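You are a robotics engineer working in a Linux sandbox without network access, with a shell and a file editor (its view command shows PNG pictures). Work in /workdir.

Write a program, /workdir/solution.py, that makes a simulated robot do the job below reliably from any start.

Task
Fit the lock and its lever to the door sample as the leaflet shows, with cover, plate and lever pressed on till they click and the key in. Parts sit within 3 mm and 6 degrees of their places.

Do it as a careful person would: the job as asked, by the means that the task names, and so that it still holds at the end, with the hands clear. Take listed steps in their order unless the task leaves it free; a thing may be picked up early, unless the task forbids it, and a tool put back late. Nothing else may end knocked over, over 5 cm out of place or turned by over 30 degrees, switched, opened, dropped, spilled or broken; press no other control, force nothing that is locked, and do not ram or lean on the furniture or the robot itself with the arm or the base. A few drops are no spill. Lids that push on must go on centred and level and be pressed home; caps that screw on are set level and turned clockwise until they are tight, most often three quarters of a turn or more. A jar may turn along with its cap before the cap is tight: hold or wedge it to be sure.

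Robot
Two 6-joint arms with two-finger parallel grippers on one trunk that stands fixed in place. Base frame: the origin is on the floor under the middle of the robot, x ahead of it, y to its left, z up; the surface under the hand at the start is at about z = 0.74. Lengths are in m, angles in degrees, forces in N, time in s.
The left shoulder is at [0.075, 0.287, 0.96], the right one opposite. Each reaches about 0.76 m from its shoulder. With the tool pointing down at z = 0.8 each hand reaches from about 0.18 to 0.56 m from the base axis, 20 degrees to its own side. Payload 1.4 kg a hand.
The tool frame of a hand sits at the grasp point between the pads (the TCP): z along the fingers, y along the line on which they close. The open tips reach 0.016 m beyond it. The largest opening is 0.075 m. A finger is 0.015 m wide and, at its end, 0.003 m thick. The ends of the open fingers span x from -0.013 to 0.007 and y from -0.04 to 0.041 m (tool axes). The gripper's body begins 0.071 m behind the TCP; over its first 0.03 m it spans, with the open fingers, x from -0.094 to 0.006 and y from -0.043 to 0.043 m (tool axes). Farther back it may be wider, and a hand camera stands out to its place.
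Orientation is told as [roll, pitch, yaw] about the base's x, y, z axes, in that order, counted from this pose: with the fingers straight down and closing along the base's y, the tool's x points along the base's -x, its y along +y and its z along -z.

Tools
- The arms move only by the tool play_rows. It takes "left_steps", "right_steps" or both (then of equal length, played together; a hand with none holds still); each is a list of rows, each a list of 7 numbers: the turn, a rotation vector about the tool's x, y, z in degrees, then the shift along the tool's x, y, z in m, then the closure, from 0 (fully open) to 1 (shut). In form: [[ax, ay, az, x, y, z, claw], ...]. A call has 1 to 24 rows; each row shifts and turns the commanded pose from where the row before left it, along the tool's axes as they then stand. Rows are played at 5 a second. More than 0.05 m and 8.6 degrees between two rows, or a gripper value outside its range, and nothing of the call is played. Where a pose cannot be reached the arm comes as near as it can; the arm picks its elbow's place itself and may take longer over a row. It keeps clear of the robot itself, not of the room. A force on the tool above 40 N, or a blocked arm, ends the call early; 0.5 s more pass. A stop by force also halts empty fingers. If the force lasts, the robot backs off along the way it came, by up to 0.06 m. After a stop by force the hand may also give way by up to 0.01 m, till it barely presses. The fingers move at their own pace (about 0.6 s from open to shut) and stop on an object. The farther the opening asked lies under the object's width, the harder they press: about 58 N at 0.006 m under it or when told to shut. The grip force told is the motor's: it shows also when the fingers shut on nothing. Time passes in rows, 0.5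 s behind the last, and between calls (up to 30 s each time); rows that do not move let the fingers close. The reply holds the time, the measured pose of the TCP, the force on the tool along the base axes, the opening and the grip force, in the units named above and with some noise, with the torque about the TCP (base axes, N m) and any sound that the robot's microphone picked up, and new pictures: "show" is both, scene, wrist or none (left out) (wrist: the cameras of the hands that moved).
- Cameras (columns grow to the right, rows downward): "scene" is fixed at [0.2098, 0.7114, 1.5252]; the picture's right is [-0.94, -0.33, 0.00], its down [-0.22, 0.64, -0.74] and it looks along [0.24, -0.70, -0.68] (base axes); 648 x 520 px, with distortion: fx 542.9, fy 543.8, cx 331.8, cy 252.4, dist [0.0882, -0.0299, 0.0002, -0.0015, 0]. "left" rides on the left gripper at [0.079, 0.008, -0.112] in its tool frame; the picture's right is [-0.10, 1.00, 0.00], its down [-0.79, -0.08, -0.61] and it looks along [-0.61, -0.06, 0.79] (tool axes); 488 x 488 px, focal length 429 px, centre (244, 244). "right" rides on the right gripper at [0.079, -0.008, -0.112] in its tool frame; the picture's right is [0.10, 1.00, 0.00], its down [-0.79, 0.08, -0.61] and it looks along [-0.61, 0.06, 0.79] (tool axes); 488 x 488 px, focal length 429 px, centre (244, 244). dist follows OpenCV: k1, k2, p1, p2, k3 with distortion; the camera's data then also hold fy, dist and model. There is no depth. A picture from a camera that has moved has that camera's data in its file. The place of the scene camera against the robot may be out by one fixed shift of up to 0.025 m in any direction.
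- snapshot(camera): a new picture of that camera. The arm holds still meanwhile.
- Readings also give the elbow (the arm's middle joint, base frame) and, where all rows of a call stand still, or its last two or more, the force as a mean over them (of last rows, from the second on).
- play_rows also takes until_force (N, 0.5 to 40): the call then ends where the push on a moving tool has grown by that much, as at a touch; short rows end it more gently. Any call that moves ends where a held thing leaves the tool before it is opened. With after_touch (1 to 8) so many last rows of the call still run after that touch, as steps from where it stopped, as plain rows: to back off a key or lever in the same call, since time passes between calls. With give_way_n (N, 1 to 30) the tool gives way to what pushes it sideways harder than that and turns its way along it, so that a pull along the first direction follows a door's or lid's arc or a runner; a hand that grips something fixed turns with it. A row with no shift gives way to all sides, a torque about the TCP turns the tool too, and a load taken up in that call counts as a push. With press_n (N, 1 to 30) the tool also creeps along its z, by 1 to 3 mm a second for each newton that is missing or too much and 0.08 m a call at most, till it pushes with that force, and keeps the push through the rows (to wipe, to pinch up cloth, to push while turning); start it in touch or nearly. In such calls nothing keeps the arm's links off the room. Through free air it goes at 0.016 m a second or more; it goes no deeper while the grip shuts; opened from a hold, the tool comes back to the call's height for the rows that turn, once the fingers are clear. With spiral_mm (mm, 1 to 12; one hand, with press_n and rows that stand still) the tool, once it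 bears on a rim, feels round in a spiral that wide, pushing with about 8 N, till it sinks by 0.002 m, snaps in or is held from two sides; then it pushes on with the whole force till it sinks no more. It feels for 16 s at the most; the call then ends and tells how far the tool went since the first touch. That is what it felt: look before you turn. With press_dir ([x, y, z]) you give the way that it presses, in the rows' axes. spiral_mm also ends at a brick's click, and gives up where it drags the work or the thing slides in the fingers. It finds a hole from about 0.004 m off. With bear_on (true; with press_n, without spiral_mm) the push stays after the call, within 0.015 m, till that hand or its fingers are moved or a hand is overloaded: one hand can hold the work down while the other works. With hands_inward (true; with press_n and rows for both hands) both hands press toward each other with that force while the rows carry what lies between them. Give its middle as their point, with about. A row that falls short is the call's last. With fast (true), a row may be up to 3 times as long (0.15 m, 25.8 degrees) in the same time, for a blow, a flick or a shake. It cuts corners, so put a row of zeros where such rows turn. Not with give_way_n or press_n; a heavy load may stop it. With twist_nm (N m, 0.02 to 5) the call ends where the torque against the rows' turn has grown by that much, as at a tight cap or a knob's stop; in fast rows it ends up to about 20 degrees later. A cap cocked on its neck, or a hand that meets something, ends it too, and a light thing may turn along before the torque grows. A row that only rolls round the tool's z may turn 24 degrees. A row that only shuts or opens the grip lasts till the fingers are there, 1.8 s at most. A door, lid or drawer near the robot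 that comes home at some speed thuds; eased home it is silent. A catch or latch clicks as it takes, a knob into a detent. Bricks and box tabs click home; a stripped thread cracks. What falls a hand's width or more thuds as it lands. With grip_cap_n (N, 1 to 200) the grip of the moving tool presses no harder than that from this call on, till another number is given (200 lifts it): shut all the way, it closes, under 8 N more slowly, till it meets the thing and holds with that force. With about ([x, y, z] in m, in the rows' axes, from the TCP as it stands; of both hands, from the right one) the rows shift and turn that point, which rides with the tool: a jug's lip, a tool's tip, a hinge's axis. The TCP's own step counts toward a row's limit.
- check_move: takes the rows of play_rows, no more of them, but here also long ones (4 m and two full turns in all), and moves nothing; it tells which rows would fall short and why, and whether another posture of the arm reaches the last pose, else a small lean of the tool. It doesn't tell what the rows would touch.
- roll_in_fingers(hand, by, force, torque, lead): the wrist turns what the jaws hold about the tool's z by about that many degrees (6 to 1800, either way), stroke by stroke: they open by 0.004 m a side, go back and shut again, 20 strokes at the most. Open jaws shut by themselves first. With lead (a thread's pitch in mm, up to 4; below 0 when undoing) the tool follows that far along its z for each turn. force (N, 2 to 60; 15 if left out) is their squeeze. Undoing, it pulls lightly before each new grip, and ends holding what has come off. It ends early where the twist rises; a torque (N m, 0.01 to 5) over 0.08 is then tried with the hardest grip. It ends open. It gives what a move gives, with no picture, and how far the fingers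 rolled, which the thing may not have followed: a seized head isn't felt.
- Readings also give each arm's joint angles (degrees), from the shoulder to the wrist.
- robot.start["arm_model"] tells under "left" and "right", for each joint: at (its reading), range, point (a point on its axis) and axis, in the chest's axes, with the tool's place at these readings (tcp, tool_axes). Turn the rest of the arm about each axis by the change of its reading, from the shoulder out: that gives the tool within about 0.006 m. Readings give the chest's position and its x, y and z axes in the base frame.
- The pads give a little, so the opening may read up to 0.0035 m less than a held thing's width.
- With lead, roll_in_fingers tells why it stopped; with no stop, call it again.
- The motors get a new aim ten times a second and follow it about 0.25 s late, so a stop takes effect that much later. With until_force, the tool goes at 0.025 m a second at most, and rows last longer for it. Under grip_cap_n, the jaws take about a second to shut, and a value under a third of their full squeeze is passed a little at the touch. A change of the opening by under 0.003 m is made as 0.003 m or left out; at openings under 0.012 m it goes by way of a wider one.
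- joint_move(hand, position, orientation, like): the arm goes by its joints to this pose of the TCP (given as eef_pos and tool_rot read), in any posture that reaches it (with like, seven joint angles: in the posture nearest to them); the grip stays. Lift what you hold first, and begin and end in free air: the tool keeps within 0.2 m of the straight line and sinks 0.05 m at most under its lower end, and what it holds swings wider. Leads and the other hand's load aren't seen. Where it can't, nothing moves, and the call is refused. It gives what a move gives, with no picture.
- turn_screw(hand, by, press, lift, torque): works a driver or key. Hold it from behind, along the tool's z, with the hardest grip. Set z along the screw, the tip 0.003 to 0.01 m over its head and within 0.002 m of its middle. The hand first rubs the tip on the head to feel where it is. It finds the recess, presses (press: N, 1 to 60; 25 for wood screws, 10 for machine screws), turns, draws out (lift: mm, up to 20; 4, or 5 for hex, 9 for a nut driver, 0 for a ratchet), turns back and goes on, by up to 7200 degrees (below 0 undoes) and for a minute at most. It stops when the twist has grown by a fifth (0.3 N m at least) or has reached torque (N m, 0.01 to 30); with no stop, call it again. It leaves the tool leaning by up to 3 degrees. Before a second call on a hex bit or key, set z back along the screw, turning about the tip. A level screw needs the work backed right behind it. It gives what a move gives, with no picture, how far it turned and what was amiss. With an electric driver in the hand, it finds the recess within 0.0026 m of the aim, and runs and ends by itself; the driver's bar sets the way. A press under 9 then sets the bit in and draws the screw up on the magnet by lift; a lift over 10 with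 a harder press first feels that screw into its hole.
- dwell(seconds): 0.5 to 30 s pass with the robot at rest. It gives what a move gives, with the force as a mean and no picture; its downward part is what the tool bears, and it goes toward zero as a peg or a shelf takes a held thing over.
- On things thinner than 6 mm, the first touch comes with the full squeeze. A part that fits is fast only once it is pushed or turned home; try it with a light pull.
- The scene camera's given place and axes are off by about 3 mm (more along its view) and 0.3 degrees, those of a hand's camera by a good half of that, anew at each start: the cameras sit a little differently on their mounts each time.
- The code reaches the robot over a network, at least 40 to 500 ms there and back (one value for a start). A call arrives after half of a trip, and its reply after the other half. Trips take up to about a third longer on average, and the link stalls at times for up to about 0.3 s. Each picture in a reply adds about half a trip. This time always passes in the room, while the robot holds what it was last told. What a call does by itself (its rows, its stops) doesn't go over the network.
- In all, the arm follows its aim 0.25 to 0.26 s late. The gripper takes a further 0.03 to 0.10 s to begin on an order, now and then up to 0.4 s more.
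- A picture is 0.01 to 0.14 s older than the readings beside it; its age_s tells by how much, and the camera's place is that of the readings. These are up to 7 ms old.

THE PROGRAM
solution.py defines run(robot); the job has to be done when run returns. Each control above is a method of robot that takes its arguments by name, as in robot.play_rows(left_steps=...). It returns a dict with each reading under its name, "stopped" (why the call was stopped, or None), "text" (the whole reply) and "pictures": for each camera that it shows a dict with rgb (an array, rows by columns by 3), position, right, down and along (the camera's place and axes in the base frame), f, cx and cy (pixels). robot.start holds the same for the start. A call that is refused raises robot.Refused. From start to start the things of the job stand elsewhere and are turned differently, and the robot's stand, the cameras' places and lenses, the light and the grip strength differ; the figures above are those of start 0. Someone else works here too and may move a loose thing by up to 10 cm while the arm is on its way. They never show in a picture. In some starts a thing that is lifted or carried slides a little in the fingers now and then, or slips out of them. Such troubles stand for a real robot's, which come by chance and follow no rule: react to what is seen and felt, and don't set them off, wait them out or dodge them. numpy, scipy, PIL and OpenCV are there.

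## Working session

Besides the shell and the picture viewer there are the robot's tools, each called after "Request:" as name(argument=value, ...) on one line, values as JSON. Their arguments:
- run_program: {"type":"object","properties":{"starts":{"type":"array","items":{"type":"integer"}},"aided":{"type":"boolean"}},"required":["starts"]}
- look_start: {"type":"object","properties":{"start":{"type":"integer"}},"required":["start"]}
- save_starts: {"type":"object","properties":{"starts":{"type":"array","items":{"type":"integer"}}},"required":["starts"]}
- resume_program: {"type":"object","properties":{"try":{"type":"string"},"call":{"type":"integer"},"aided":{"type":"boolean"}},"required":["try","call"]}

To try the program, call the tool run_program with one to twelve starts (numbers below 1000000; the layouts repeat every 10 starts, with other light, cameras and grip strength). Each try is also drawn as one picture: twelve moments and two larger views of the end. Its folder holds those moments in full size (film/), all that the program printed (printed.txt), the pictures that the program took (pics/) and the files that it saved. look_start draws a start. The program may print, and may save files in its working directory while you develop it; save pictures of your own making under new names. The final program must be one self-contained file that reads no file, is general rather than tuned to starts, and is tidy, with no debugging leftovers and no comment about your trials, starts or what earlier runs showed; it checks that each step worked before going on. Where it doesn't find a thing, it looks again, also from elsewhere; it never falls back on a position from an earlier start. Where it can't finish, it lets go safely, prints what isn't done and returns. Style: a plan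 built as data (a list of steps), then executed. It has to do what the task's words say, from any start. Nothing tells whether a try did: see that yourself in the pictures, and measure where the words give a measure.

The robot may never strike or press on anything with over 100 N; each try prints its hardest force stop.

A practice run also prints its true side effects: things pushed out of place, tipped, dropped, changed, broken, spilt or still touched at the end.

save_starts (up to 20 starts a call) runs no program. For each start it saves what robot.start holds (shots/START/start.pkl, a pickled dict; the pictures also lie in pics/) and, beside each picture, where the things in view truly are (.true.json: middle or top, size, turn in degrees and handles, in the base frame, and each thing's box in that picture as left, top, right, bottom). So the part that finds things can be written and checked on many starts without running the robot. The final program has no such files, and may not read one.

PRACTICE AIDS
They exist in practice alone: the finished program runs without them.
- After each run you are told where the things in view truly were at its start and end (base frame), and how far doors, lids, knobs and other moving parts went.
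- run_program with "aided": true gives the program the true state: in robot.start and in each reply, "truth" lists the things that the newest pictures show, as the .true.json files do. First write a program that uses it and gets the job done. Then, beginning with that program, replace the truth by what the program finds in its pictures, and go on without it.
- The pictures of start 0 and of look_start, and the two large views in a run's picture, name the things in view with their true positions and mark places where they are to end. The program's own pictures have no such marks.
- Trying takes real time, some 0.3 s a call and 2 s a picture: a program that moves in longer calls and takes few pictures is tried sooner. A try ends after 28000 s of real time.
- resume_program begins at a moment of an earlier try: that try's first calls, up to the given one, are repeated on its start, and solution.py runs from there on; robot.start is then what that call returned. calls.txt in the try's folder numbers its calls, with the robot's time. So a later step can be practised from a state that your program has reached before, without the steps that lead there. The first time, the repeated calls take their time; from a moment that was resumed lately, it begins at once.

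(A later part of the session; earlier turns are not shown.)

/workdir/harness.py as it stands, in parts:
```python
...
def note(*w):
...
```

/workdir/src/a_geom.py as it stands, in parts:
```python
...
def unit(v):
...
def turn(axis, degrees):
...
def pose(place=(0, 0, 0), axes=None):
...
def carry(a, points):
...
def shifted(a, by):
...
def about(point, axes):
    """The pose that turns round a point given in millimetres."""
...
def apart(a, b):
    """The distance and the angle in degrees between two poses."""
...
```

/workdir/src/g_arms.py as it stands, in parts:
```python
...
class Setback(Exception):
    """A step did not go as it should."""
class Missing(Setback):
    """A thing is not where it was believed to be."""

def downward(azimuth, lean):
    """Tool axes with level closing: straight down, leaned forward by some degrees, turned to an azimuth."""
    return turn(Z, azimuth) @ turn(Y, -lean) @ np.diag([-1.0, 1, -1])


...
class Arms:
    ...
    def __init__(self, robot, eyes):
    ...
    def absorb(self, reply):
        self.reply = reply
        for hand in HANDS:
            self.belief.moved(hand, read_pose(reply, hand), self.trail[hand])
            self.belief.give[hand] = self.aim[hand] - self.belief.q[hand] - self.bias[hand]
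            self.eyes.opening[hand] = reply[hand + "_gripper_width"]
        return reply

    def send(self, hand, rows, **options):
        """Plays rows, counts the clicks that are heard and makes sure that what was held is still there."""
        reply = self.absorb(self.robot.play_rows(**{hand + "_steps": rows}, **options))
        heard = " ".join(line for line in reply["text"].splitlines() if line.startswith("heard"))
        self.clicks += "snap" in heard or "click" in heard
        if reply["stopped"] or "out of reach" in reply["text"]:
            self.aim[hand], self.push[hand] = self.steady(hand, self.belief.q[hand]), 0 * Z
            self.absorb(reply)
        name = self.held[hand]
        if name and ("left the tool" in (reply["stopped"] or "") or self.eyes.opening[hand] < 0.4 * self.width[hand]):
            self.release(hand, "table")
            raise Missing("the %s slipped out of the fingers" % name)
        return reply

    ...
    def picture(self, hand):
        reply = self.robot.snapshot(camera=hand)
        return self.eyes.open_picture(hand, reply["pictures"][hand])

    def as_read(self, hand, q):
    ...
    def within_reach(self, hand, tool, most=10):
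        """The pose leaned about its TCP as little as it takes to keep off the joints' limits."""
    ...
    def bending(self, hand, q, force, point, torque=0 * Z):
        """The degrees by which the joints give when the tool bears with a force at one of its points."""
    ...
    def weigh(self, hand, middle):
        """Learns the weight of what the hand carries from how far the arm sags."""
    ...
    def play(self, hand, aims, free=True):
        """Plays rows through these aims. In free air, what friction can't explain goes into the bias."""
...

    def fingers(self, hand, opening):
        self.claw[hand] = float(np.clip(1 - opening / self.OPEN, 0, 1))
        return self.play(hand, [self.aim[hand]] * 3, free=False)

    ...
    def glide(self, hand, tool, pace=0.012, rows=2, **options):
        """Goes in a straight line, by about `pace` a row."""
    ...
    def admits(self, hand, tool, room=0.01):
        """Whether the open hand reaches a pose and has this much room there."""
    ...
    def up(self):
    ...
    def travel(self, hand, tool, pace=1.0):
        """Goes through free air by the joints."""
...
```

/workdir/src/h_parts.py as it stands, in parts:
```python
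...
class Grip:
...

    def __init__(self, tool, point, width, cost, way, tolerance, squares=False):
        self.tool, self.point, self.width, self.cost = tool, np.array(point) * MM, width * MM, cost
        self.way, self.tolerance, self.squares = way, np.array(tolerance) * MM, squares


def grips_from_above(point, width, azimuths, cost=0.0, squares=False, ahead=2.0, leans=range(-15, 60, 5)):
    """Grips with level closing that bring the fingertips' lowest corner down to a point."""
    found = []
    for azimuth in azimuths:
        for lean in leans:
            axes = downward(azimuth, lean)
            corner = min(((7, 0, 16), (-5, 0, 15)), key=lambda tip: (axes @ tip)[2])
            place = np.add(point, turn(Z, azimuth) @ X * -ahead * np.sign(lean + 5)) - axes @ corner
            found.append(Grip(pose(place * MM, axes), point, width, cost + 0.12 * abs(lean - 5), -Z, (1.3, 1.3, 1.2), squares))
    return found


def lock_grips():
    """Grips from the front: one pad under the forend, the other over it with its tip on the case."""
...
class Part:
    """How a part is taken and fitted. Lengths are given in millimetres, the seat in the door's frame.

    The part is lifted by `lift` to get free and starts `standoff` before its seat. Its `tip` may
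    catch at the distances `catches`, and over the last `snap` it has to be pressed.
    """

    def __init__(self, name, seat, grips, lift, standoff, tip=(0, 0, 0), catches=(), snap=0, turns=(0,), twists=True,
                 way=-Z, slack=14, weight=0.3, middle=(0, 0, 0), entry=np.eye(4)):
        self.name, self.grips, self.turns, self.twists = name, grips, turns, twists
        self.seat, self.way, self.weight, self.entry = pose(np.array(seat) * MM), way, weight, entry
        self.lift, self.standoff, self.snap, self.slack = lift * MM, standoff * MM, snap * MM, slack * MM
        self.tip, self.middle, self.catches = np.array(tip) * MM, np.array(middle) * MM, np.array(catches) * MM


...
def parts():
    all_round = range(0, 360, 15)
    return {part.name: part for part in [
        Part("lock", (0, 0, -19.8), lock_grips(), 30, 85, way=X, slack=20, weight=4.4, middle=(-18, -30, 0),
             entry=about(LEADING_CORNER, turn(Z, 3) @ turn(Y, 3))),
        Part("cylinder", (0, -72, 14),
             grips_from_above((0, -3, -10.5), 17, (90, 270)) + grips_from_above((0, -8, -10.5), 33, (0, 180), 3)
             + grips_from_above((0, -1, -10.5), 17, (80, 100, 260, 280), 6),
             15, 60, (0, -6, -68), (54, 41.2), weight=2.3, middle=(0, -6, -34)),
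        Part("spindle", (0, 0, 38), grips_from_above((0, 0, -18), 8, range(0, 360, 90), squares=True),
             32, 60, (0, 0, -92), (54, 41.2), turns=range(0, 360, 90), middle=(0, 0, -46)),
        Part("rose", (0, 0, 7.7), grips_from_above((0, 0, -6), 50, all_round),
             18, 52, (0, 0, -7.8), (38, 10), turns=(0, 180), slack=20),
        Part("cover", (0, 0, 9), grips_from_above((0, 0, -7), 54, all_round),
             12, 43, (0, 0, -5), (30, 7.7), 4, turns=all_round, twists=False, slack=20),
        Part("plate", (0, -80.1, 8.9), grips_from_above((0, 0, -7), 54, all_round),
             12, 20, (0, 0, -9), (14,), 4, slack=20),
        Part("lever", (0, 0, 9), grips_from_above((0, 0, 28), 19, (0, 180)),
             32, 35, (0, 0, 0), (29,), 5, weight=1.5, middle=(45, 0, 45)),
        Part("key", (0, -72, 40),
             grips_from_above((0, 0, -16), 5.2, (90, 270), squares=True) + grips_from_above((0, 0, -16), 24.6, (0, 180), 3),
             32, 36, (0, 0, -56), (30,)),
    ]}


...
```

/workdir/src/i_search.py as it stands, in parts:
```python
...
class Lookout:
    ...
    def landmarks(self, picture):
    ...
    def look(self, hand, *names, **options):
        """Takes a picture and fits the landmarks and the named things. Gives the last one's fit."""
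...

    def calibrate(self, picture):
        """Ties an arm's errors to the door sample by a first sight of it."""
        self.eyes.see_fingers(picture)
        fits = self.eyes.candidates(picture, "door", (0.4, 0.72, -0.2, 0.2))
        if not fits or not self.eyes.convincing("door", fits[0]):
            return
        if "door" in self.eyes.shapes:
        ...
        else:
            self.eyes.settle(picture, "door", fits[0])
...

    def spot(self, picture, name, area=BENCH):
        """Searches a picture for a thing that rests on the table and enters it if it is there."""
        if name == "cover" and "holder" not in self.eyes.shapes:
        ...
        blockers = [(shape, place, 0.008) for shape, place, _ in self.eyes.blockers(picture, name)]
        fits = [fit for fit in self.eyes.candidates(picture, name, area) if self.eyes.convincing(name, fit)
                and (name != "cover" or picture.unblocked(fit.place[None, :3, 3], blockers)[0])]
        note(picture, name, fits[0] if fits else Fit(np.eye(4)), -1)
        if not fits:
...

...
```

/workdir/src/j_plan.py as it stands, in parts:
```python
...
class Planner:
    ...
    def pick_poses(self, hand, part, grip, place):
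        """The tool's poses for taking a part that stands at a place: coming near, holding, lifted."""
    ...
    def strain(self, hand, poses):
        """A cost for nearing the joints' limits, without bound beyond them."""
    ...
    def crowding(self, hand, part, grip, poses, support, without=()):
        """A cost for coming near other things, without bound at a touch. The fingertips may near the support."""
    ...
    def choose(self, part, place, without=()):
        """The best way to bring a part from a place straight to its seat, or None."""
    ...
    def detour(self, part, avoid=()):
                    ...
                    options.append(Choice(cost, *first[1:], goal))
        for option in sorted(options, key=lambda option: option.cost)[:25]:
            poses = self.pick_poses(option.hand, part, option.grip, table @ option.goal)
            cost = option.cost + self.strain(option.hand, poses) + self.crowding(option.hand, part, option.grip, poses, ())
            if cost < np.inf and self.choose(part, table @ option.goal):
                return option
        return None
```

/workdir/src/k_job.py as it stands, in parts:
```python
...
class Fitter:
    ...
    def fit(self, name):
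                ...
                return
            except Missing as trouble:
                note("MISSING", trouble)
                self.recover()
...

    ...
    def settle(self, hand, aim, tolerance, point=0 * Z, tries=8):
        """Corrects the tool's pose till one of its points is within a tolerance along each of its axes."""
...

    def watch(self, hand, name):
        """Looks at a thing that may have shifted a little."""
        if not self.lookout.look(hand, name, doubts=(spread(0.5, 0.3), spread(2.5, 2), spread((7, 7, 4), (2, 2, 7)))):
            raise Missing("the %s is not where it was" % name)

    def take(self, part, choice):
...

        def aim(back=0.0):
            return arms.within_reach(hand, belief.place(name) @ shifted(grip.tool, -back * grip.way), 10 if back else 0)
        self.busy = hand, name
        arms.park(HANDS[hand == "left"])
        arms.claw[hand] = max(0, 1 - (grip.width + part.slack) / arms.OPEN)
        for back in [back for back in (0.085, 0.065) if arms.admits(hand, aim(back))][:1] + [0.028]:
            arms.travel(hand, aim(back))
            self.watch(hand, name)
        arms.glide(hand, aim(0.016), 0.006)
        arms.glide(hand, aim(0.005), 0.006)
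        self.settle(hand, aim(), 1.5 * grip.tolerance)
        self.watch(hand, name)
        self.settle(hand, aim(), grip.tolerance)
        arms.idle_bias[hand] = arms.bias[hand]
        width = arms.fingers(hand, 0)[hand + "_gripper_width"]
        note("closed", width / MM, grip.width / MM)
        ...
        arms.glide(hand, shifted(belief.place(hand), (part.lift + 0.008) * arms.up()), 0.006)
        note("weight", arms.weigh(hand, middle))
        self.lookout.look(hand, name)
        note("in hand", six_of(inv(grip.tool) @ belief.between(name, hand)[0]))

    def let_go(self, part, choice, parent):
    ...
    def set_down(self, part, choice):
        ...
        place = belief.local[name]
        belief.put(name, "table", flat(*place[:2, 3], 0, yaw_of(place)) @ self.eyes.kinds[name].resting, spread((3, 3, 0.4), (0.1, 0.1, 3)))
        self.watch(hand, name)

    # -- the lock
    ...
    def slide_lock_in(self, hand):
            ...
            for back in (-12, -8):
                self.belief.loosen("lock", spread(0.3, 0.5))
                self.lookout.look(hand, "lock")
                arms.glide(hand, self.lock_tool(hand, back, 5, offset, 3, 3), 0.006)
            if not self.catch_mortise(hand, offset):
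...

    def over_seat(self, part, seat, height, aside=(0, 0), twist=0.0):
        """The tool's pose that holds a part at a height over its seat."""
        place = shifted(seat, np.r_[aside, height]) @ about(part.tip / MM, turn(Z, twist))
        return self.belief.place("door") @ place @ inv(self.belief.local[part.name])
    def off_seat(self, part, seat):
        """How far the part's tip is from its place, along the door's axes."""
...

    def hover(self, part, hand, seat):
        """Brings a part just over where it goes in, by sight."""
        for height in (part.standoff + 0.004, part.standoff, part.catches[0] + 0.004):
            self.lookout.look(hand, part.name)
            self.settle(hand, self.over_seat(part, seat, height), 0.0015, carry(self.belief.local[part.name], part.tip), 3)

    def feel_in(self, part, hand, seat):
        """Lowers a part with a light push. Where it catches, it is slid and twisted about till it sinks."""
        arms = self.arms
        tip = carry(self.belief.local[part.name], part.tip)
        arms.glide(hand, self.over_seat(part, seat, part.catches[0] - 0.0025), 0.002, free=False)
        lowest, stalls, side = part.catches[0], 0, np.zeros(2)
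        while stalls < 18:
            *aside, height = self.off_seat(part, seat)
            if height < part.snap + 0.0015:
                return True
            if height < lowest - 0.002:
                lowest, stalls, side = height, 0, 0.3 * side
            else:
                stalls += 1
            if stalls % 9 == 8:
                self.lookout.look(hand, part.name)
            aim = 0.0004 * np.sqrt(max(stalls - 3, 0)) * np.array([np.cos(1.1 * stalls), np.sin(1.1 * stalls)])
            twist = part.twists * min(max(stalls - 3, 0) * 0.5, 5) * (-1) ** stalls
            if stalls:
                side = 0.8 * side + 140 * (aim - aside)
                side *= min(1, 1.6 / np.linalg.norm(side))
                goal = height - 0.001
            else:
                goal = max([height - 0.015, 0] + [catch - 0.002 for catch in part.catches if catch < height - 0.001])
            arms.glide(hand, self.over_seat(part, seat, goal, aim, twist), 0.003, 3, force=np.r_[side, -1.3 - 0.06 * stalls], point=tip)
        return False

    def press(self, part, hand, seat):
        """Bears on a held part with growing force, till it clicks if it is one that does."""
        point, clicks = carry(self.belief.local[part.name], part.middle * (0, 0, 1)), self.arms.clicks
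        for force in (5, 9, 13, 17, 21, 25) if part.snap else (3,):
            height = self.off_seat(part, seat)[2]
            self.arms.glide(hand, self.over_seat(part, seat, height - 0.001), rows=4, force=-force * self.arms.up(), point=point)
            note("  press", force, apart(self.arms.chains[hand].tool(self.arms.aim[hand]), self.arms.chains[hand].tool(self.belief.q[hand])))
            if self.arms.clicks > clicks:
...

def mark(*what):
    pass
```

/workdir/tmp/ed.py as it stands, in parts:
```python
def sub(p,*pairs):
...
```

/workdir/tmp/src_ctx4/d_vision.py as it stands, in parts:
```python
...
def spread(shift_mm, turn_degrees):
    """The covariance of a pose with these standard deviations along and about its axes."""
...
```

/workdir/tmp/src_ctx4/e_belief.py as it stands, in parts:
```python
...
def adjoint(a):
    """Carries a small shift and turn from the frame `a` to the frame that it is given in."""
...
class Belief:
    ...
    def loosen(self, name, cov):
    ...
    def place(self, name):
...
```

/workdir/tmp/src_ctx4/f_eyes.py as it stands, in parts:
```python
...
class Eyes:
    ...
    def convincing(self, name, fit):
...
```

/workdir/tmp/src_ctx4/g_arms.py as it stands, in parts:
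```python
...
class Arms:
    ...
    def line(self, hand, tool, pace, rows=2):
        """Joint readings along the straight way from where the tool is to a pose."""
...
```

```bash
cd /workdir && python - <<'E'
exec(open('/workdir/tmp/ed.py').read())
sub('src/g_arms.py',
('''def downward(''','''class Moved(Setback):
    """A thing was found away from where it was believed to be."""


def downward('''),
('''        self.reply = reply
        for hand in HANDS:
''','''        self.reply = reply
        for hand in HANDS:
'''),
('''        heard = " ".join(line for line in reply["text"].splitlines() if line.startswith("heard"))
        self.clicks += "snap" in heard or "click" in heard
''','''        self.listen(reply)
'''),
('''    def send(self, hand, rows, **options):
        """Plays rows, counts the clicks that are heard and makes sure that what was held is still there."""
''','''    def listen(self, reply):
        heard = " ".join(line for line in reply["text"].splitlines() if line.startswith("heard"))
        self.clicks += "snap" in heard or "click" in heard

    def send(self, hand, rows, **options):
        """Plays rows and makes sure that what was held is still there."""
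'''),
('''        reply = self.robot.snapshot(camera=hand)
''','''        reply = self.robot.snapshot(camera=hand)
        self.listen(reply)
'''),
('''    def fingers(self, hand, opening):
''','''    def shove(self, hand, force):
        """Adds a force to the push for a moment."""
        harder = self.aim[hand] + (1 + FLEX) * self.bending(hand, self.belief.q[hand], force, self.point[hand])
        return self.play(hand, [harder, harder, self.aim[hand]], free=False)

    def fingers(self, hand, opening):
'''))
sub('src/h_parts.py',
('''    def __init__(self, tool, point, width, cost, way, tolerance, squares=False):
''','''    def __init__(self, tool, point, width, cost, way, tolerance):
'''),
('''        self.way, self.tolerance, self.squares = way, np.array(tolerance) * MM, squares
''','''        self.way, self.tolerance = way, np.array(tolerance) * MM
'''),
('cost=0.0, squares=False, ahead','cost=0.0, ahead'),
('(1.3, 1.3, 1.2), squares))','(1.3, 1.3, 1.2)))'),
('range(0, 360, 90), squares=True)','range(0, 360, 90))'),
('(90, 270), squares=True)','(90, 270))'),
('''    catch at the distances `catches`, and over the last `snap` it has to be pressed.
''','''    catch at the distances `catches`, and over the last `snap` it has to be pressed. A part with
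    an `entry` pose goes in askew at first.
'''),
('middle=(0, 0, 0), entry=np.eye(4)):','middle=(0, 0, 0), entry=None):'),
('''self.seat, self.way, self.weight, self.entry = pose(np.array(seat) * MM), way, weight, entry
''','''self.seat, self.way, self.weight = pose(np.array(seat) * MM), way, weight
        self.askew, self.entry = entry is not None, np.eye(4) if entry is None else entry
'''),
('Part("cylinder", (0, -72, 14),','Part("cylinder", (0, -72, 13.3),'),
('(54, 41.2), weight=2.3','(54.7, 41.9), weight=2.3'),
('''Part("spindle", (0, 0, 38),''','''Part("spindle", (0, 0, 37),'''),
('''(0, 0, -92), (54, 41.2), turns''','''(0, 0, -92), (55, 42.2), turns'''),
('''12, 20, (0, 0, -9), (14,), 4, slack=20),''','''12, 21, (0, 8.1, -8.9), (13.3,), 4, slack=20,
             entry=pose(2.5 * MM * Y) @ about((0, 8.1, -8.9), turn(X, -12))),'''),
('''32, 35, (0, 0, 0), (29,), 5,''','''32, 35, (0, 0, 0), (28.5,), 8,'''),
('''Part("key", (0, -72, 40),''','''Part("key", (0, -72, 43),'''),
('''32, 36, (0, 0, -56), (30,)),''','''32, 33, (0, 0, -56), (26.3,)),'''),
)
s=open('src/k_job.py').read()
i=s.index('    def hover(');j=s.index('def mark(')
s=s[:i]+'''    def hover(self, part, hand, seat):
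        """Brings a part just over where it goes in, by sight."""
        for height in (part.standoff + 0.004, part.standoff, part.catches[0] + 0.004):
            self.look_at_load(hand)
            aim = self.over_seat(part, seat @ part.entry, height)
            self.settle(hand, aim, 0.0015, carry(self.belief.local[part.name], part.tip), 3)

    def hook_on(self, part, hand, seat):
        """Sets a tilted part on, draws its low end against what it goes over, and levels it."""
        tip, height = carry(self.belief.local[part.name], part.tip), part.catches[0] - 0.0015
        for entry, force in ((part.entry, (0, 0, -1.2)), (part.entry, (0, -2.9, -1.5)), (np.eye(4), (0, -2, -2))):
            self.arms.glide(hand, self.over_seat(part, seat @ entry, height - 0.001), 0.003, 4, force=np.array(force), point=tip)
            height = self.off_seat(part, seat)[2]
        return height < part.catches[0] - 0.0025

    def feel_in(self, part, hand, seat):
        """Lowers a part with a light push. Where it catches, it is nudged and twisted about till it sinks."""
        arms = self.arms
        tip = carry(self.belief.local[part.name], part.tip)
        if not part.askew:
            arms.glide(hand, self.over_seat(part, seat, part.catches[0] - 0.0025), 0.002, free=False)
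        elif not self.hook_on(part, hand, seat):
            return False
        lowest, stalls, strength = part.catches[0], 0, 0.0
        while stalls < 14:
            *aside, height = self.off_seat(part, seat)
            if np.hypot(*aside) > 0.007 or height < -0.006:
                return False
            if height < part.snap + 0.0015:
                return True
            if height < lowest - 0.002:
                lowest, stalls, strength = height, 0, 0.0
                goal = max([height - 0.015, -0.002] + [catch - 0.002 for catch in part.catches if catch < height - 0.001])
                arms.glide(hand, self.over_seat(part, seat, goal), 0.003, 3, force=-0.6 * Z, point=tip)
                continue
            stalls += 1
            strength = np.clip(strength + (0.35 if np.hypot(*aside) < 0.002 else -0.2), 0, 2.5)
            nudge_way = unit(np.array([np.cos(2.4 * stalls), np.sin(2.4 * stalls)]) - np.divide(aside, 0.0012))
            twist = part.twists * min(0.4 * (stalls - 1), 3.5) * np.sin(1.9 * stalls)
            force = np.r_[strength * nudge_way, -1.3 - 0.1 * stalls]
            arms.glide(hand, self.over_seat(part, seat, height - 0.001, twist), 0.003, 4, force=force, point=tip)
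        return False

    def press(self, part, hand, seat):
        """Bears on a held part. One that has to click gets ever harder shoves till it does."""
        arms, point, clicks = self.arms, self.belief.local[part.name][:3, 3], self.arms.clicks
        for force in (12, 16, 20, 24, 28, 32, 35) if part.snap else (0,):
            aim = self.over_seat(part, seat, self.off_seat(part, seat)[2] - 0.001)
            arms.glide(hand, aim, rows=4, force=-(8 if part.snap else 3) * arms.up(), point=point)
            if force:
                arms.shove(hand, (8 - force) * arms.up())
                note("  shove", force)
            if arms.clicks > clicks:
                return True
        return not part.snap

    def fit_from_above(self, part, hand, seat):
        arms = self.arms
        arms.travel(hand, self.over_seat(part, seat @ part.entry, part.standoff + 0.012))
        for aside in ((0, 0), (0, 0), (-1.2, 0), (1.2, 0), (0, 1.2), (0, -1.2)):
            clicks, aim = arms.clicks, shifted(seat, np.r_[aside, 0] * MM)
            self.hover(part, hand, aim)
            if self.feel_in(part, hand, aim) and (part.snap and arms.clicks > clicks or self.press(part, hand, seat)):
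                return
            note("AGAIN")
            arms.glide(hand, self.belief.place(hand), rows=4, free=False)
            rise = part.standoff + 0.008 - self.off_seat(part, seat)[2]
            arms.glide(hand, shifted(self.belief.place(hand), rise * arms.up()), 0.004, free=False)
            arms.glide(hand, self.over_seat(part, seat @ part.entry, part.standoff + 0.008), 0.004)
            self.belief.loosen(part.name, self.in_fingers(hand, 1.5, 2))
        raise Setback("the %s does not go in" % part.name)

    def check_seat(self, part, choice):
        """Looks whether a part that was let go sits in its place."""
        self.belief.put(part.name, "door", choice.goal, spread((0.4, 0.4, 1.5), (0.5, 0.5, 2)))
        seen = self.lookout.look(choice.hand, part.name, doubts=(spread(0.5, 0.3), spread((0.5, 0.5, 5), 1)))
        if not seen or self.off_seat(part, choice.goal)[2] > 0.003:
            raise Setback("the %s does not sit in its place" % part.name)


'''+s[j:]
open('src/k_job.py','w').write(s)
sub('src/k_job.py',
('''    def over_seat(self, part, seat, height, aside=(0, 0), twist=0.0):
''','''    def over_seat(self, part, seat, height, twist=0.0):
'''),
('''shifted(seat, np.r_[aside, height])''','''shifted(seat, height * Z)'''),
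('''            except Missing as trouble:
''','''            except Moved as trouble:
                note("MOVED", trouble)
            except Missing as trouble:
'''),
('''    def watch(self, hand, name):
        """Looks at a thing that may have shifted a little."""
        if not self.lookout.look(hand, name, doubts=(spread(0.5, 0.3), spread(2.5, 2), spread((7, 7, 4), (2, 2, 7)))):
            raise Missing("the %s is not where it was" % name)
''','''    def in_fingers(self, hand, shift_mm, turn_degrees):
        """The doubt about a held thing's pose after it may have slid between the pads."""
        slopes = adjoint(inv(self.belief.local[self.arms.held[hand]]) @ pose(0.008 * Z))
        return slopes @ spread(np.array([1, 0.2, 1]) * shift_mm, np.array([0.3, 1, 0.3]) * turn_degrees) @ slopes.T

    def look_at_load(self, hand):
        """Looks how a thing sits in the fingers."""
        doubts = spread(0.5, 0.3), self.in_fingers(hand, 2.5, 3), self.in_fingers(hand, 6, 10)
        self.lookout.look(hand, self.arms.held[hand], doubts=doubts)
'''),
('''        def aim(back=0.0):
            return arms.within_reach(hand, belief.place(name) @ shifted(grip.tool, -back * grip.way), 10 if back else 0)
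        self.busy = hand, name
''','''        def aim(back=0.0, far=0.0):
            tool = belief.place(name) @ shifted(grip.tool, -back * grip.way) @ pose(-far * Z)
            return arms.within_reach(hand, tool, 10 if back else 0)

        def watch():
            self.lookout.confirm(hand, name)
            distance, angle = apart(planned, belief.place(name))
            if distance > 0.02 or angle > 12:
                raise Moved("the %s has moved" % name)
        self.busy, planned = (hand, name), belief.place(name)
'''),
('''        for back in [back for back in (0.085, 0.065) if arms.admits(hand, aim(back))][:1] + [0.028]:
            arms.travel(hand, aim(back))
            self.watch(hand, name)
''','''        far = [(back, far) for back, far in ((0.04, 0.06), (0.05, 0.035), (0.065, 0)) if arms.admits(hand, aim(back, far))]
        for view in far[:1] + [(0.028, 0)]:
            arms.travel(hand, aim(*view))
            watch()
'''),
('''        self.watch(hand, name)
        self.settle(hand, aim(), grip.tolerance)
''','''        watch()
        self.settle(hand, aim(), grip.tolerance)
'''),
('''        note("weight", arms.weigh(hand, middle))
        self.lookout.look(hand, name)
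''','''        note("weight", arms.weigh(hand, middle))
        self.look_at_load(hand)
'''),
('''        self.lookout.look(hand, name)
        self.settle(hand, aim(0.008), 0.002)
''','''        self.look_at_load(hand)
        self.settle(hand, aim(0.008), 0.002)
'''),
('''(0.1, 0.1, 3)))
        self.watch(hand, name)
''','''(0.1, 0.1, 3)))
        self.lookout.confirm(hand, name)
'''),
('''                self.belief.loosen("lock", spread(0.3, 0.5))
                self.lookout.look(hand, "lock")
''','''                self.belief.loosen("lock", spread(0.3, 0.5))
                self.look_at_load(hand)
'''))
sub('src/i_search.py',
('''    def calibrate(self, picture):
''','''    def confirm(self, hand, name):
        """Looks whether a thing is where it is believed to be. One on the table may have shifted or be turned."""
        picture = self.arms.picture(hand)
        self.landmarks(picture)
        fit = self.eyes.see(picture, name, (spread(0.5, 0.3), spread(2, 1.5)), 0.5)
        if self.belief.parent[name] == "table" and (not fit or name == "cylinder" and fit.quality < 0.66):
            x, y = self.belief.local[name][:2, 3]
            if self.spot(picture, name, (x - 0.12, x + 0.12, y - 0.12, y + 0.12), fit.quality + 0.05 if fit else 0):
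                return
        if not fit:
            raise Missing("the %s is not where it was" % name)

    def calibrate(self, picture):
'''),
('''    def spot(self, picture, name, area=BENCH):
''','''    def spot(self, picture, name, area=BENCH, quality=0.0):
'''),
('''if self.eyes.convincing(name, fit)
                and (name''','''if self.eyes.convincing(name, fit)
                and fit.quality > quality and (name'''),
)
sub('src/j_plan.py',
('''        for option in sorted(options, key=lambda option: option.cost)[:25]:
            poses = self.pick_poses(option.hand, part, option.grip, table @ option.goal)
            cost = option.cost + self.strain(option.hand, poses) + self.crowding(option.hand, part, option.grip, poses, ())
            if cost < np.inf and self.choose(part, table @ option.goal):
                return option
        return None
''','''        found = []
        for option in sorted(options, key=lambda option: option.cost)[:60]:
            if len(found) < 5 and all(apart(option.goal, other.goal)[0] > 0.01 for other in found):
                poses = self.pick_poses(option.hand, part, option.grip, table @ option.goal)
                option.cost += self.strain(option.hand, poses) + self.crowding(option.hand, part, option.grip, poses, ())
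                onward = option.cost < np.inf and self.choose(part, table @ option.goal)
                if onward:
                    option.cost += onward.cost
                    found.append(option)
        return min(found, key=lambda option: option.cost, default=None)
'''))
E
cp tmp/sol_dev.py solution.py; time python tmp/plan2.py 20 21 22 23 24 25 26 27 28 29 2>&1 | cut -c1-420
```

```text
L 20 | lock l 28 az-90 lean0 w20 1s | cyli r 17 az0 lean25 w33 0s | spin r 13 az0 lean40 w8 0s | rose r 14 az15 lean40 w50 0s | cove r 14 az45 lean40 w54 6s | plat r 14 az60 lean30 w54 1s | leve r 15 az0 lean40 w19 0s | key r 15 az0 lean30 w24 0s 
L 21 | lock l 18 az-90 lean0 w20 1s | cyli r 17 az0 lean25 w33 0s | spin r 13 az0 lean35 w8 0s | rose r 13 az15 lean35 w50 0s | cove r 13 az45 lean35 w54 4s [move plate left az-180 lean5 w54 [376. 243.] -> [280. 120.]] | plat r 13 az15 lean30 w54 6s | leve r 14 az0 lean40 w19 0s | key r 15 az0 lean30 w24 0s 
L 22 | lock l 34 az-90 lean-12 w20 1s | cyli r 24 az80 lean55 w17 0s | spin r 12 az0 lean30 w8 0s | rose r 12 az15 lean30 w50 1s | cove l 15 az-15 lean40 w54 3s | plat r 14 az-90 lean-15 w54 1s | leve r 14 az0 lean30 w19 0s | key r 15 az0 lean25 w24 0s 
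L 23 | lock l 22 az-90 lean-4 w20 1s | cyli r 16 az90 lean50 w17 0s | spin r 13 az0 lean35 w8 0s | rose r 13 az15 lean30 w50 1s | cove l 14 az-15 lean35 w54 6s | plat r 12 az30 lean25 w54 1s | leve r 14 az0 lean35 w19 0s | key r 13 az-90 lean-10 w5 0s 
L 24 | lock l 29 az-90 lean-12 w20 1s | cyli r 23 az80 lean55 w17 0s | spin r 14 az0 lean40 w8 0s | rose r 13 az15 lean35 w50 1s | cove l 15 az75 lean45 w54 4s | plat r 16 az75 lean50 w54 0s | leve r 15 az0 lean40 w19 0s | key r 16 az0 lean30 w24 0s 
L 25 | lock l 20 az-90 lean0 w20 1s | cyli r 14 az-90 lean-10 w17 0s | spin r 13 az0 lean35 w8 0s | rose r 13 az15 lean35 w50 0s | cove l 14 az-15 lean35 w54 7s | plat r 13 az15 lean30 w54 1s | leve r 15 az0 lean45 w19 0s | key r 16 az0 lean35 w24 0s 
L 26 | lock l 24 az-90 lean0 w20 1s | cyli r 16 az90 lean35 w17 0s | spin r 14 az-90 lean35 w8 0s | rose r 13 az30 lean30 w50 0s | cove r 13 az105 lean40 w54 4s | plat r 12 az30 lean25 w54 1s | leve r 14 az0 lean35 w19 0s | key r 14 az-90 lean-10 w5 0s 
L 27 | lock l 27 az-90 lean0 w20 1s | cyli r 12 az-90 lean0 w17 0s | spin r 12 az0 lean30 w8 0s | rose r 12 az15 lean30 w50 1s | cove r 12 az-165 lean25 w54 3s | plat r 15 az-15 lean45 w54 1s | leve r 13 az0 lean30 w19 0s | key r 12 az-90 lean0 w5 0s 
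L 28 [move cylinder right az-90 lean5 w17 [397.   4.] -> [ 280. -240.]] | lock l 16 az-90 lean4 w20 4s | cyli r 18 az0 lean40 w33 0s | spin r 15 az90 lean50 w8 0s | rose r 14 az15 lean45 w50 1s | cove l 14 az-150 lean45 w54 5s | plat r 14 az30 lean40 w54 1s | leve r 16 az0 lean50 w19 0s | key r 17 az0 lean40 w24 0s 
L 29 | lock l 19 az-90 lean0 w20 1s | cyli r 14 az-90 lean-10 w17 0s | spin r 13 az0 lean35 w8 0s | rose r 13 az15 lean30 w50 1s | cove r 13 az90 lean35 w54 3s | plat r 12 az15 lean30 w54 1s | leve r 14 az0 lean35 w19 0s | key r 13 az-90 lean-10 w5 0s 
real	1m20.389s
user	1m18.918s
sys	0m0.160s
```

```bash
cd /workdir && wc -l src/*.py && cat solution.py && cat harness.py
```

```text
   86 src/a_geom.py
  152 src/b_shape.py
  203 src/c_models.py
  211 src/d_vision.py
  202 src/e_belief.py
  128 src/f_eyes.py
  275 src/g_arms.py
   91 src/h_parts.py
  125 src/i_search.py
  130 src/j_plan.py
  341 src/k_job.py
 1944 total
exec(open('/workdir/dev.py').read());exec(open('/workdir/harness.py').read())
def run(robot):
  job,tag=begin(robot);A=job.arms;B=job.belief
  names=list(job.parts)
  try:
   if tag is None:
    job.survey("holder","lock","cylinder","plate","cover");checkpoint(job,'survey');tag='survey'
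   if tag.startswith('held'):
    tag=tag[5:];job.put_in(job.parts[tag],Dev.choice);checkpoint(job,tag)
   for name in names[(names.index(tag)+1 if tag in names else 0):]:
    job.fit(name);checkpoint(job,name)
   for h in HANDS: A.park(h)
   log('DONE')
  except Setback as e: log('SETBACK',e)
  finally: flush_pic()
# development harness: logging, annotated pictures, checkpoints
import os
np.set_printoptions(precision=2,suppress=True,linewidth=250)
class Dev: job=None;calls=0;last=None;n=0;items=[];t=0
def flush_pic():
    if Dev.last is not None:
        os.makedirs('dbg',exist_ok=True);cv2.imwrite('dbg/%03d.jpg'%Dev.last.n,draw(Dev.last,Dev.items,2,None,0.75),[1,88]);Dev.last=None
def log(*a):
    with open('log.txt','a') as f: print('%5.1f'%Dev.t,*a,file=f)
def note(*w):
    if isinstance(w[0],Picture):
        p,name,fit,s=w;E=Dev.job.eyes
        if Dev.last is not p: flush_pic();Dev.last=p;Dev.items=[]
        if fit.count:
            Dev.items.append((E.shapes.get(name) or E.kinds[name].shape,fit.place,E.blockers(p,name)))
            d=six_of(inv(E.belief.between(p.camera,name)[0])@fit.place)*np.r_[[1e3]*3,[57.3]*3] if s>=0 else ''
            log('  pic',p.n,p.hand[0],name,fit,'s%.0f'%s,np.round(d,1) if s>=0 else 'NEW')
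    else: log(*[np.round(x*np.r_[[1e3]*3,[57.3]*3],1) if isinstance(x,np.ndarray) and x.shape==(6,) else np.round(x,1) if isinstance(x,np.ndarray) else x for x in w])
class Spy:
    def __init__(s,robot): s.r=robot;s.start=robot.start;s.Refused=robot.Refused
    def __getattr__(s,k):
        def call(**kw):
            r=getattr(s.r,k)(**kw);Dev.calls+=1;Dev.t=r.get('time_s',Dev.t)
            extra=[l for l in r['text'].split('\n') if not l.startswith(('stops so far','time_s','left_','right_','chest','left joints','right joints'))]
            opts={a:b for a,b in kw.items() if not a.endswith('_steps') and a not in('camera','press_dir')}
            if k!='snapshot' and (extra or opts or r['stopped']):
                h='left' if 'left_steps' in kw or kw.get('hand')=='left' else 'right'
                log('CALL',Dev.calls,k,opts,'F',r.get(h+'_force'),' | '.join(extra)[:400])
            if k=='snapshot':
                Dev.n+=1;os.makedirs('raw',exist_ok=True)
            return r
        return call
_open=Eyes.open_picture
def _op(self,hand,data):
    p=_open(self,hand,data);p.n=Dev.n
    if Dev.last is not None: flush_pic()
    Dev.last=p;Dev.items=[]
    pickle.dump((hand,data,state(Dev.job)),open('raw/%03d.pkl'%p.n,'wb'))
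    return p
Eyes.open_picture=_op
def state(job):
    b=dict(job.belief.__dict__);b.pop('chains')
    plain=lambda o:{k:v for k,v in o.__dict__.items() if k not in('eyes','arms','lookout','belief','parts','robot','chains','kinds','shapes','reply','planner')}
    return dict(b=b,shapes={k:(v.__dict__) for k,v in job.eyes.shapes.items()} if False else list(job.eyes.shapes),e=plain(job.eyes),a=plain(job.arms),l=plain(job.lookout),j=plain(job),start=Dev.start,calls=Dev.calls,n=Dev.n)
def restore(S,robot=None):
    class R: start=S['start']
    job=Fitter(R);job.belief.__dict__.update(S['b']);job.eyes.__dict__.update(S['e']);job.arms.__dict__.update(S['a']);job.lookout.__dict__.update(S['l']);job.__dict__.update(S['j'])
    if 'platform' not in S['shapes']: job.belief.put('platform','room',np.eye(4),spread(0,0));job.arms.aim={h:job.belief.q[h].copy() for h in HANDS}
    for k in [k for k in S['shapes'] if k!='platform2']: job.eyes.shapes[k]=job.eyes.kinds[k].shape if k in job.eyes.kinds else globals()[k+'_shape']()
    for k in job.eyes.shapes:
        if k in job.parts and job.belief.parent[k] not in('table','holder'): job.eyes.shapes[k]=job.eyes.shapes[k].unshaded()
    Dev.start=S['start'];Dev.job=job
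    if robot: job.arms.robot=robot;job.arms.absorb(robot.start);Dev.calls=S['calls'];Dev.n=S['n']
    return job
def mark(tag,choice=None): checkpoint(Dev.job,tag,choice)
def checkpoint(job,tag,choice=None):
    job.arms.absorb(job.arms.robot.dwell(seconds=0.5));S=state(job);S['tag']=tag;S['choice']=choice and (choice.hand,[i for i,g in enumerate(job.parts[tag[5:]].grips) if g is choice.grip][0],choice.goal)
    pickle.dump(S,open('ck_%d.pkl'%Dev.calls,'wb'));log('CHECKPOINT',Dev.calls,tag)
def begin(robot):
    spy=Spy(robot)
    if robot.start['time_s']>0:
        me=os.getcwd().split('_start')[-1];f=[l for l in open('/workdir/resume.txt').read().split() if '_start'+me+'/' in l][-1];S=pickle.load(open('/workdir/runs/'+f,'rb'));job=restore(S,spy);c=S.get('choice');Dev.choice=c and Choice(0,c[0],job.parts[S['tag'][5:]].grips[c[1]],c[2]);return job,S['tag']
    Dev.start={k:v for k,v in robot.start.items() if k!='pictures'};Dev.start['pictures']={h:{k:v for k,v in robot.start['pictures'][h].items() if k!='rgb'} for h in HANDS}
    Dev.job=Fitter(spy);return Dev.job,None
```

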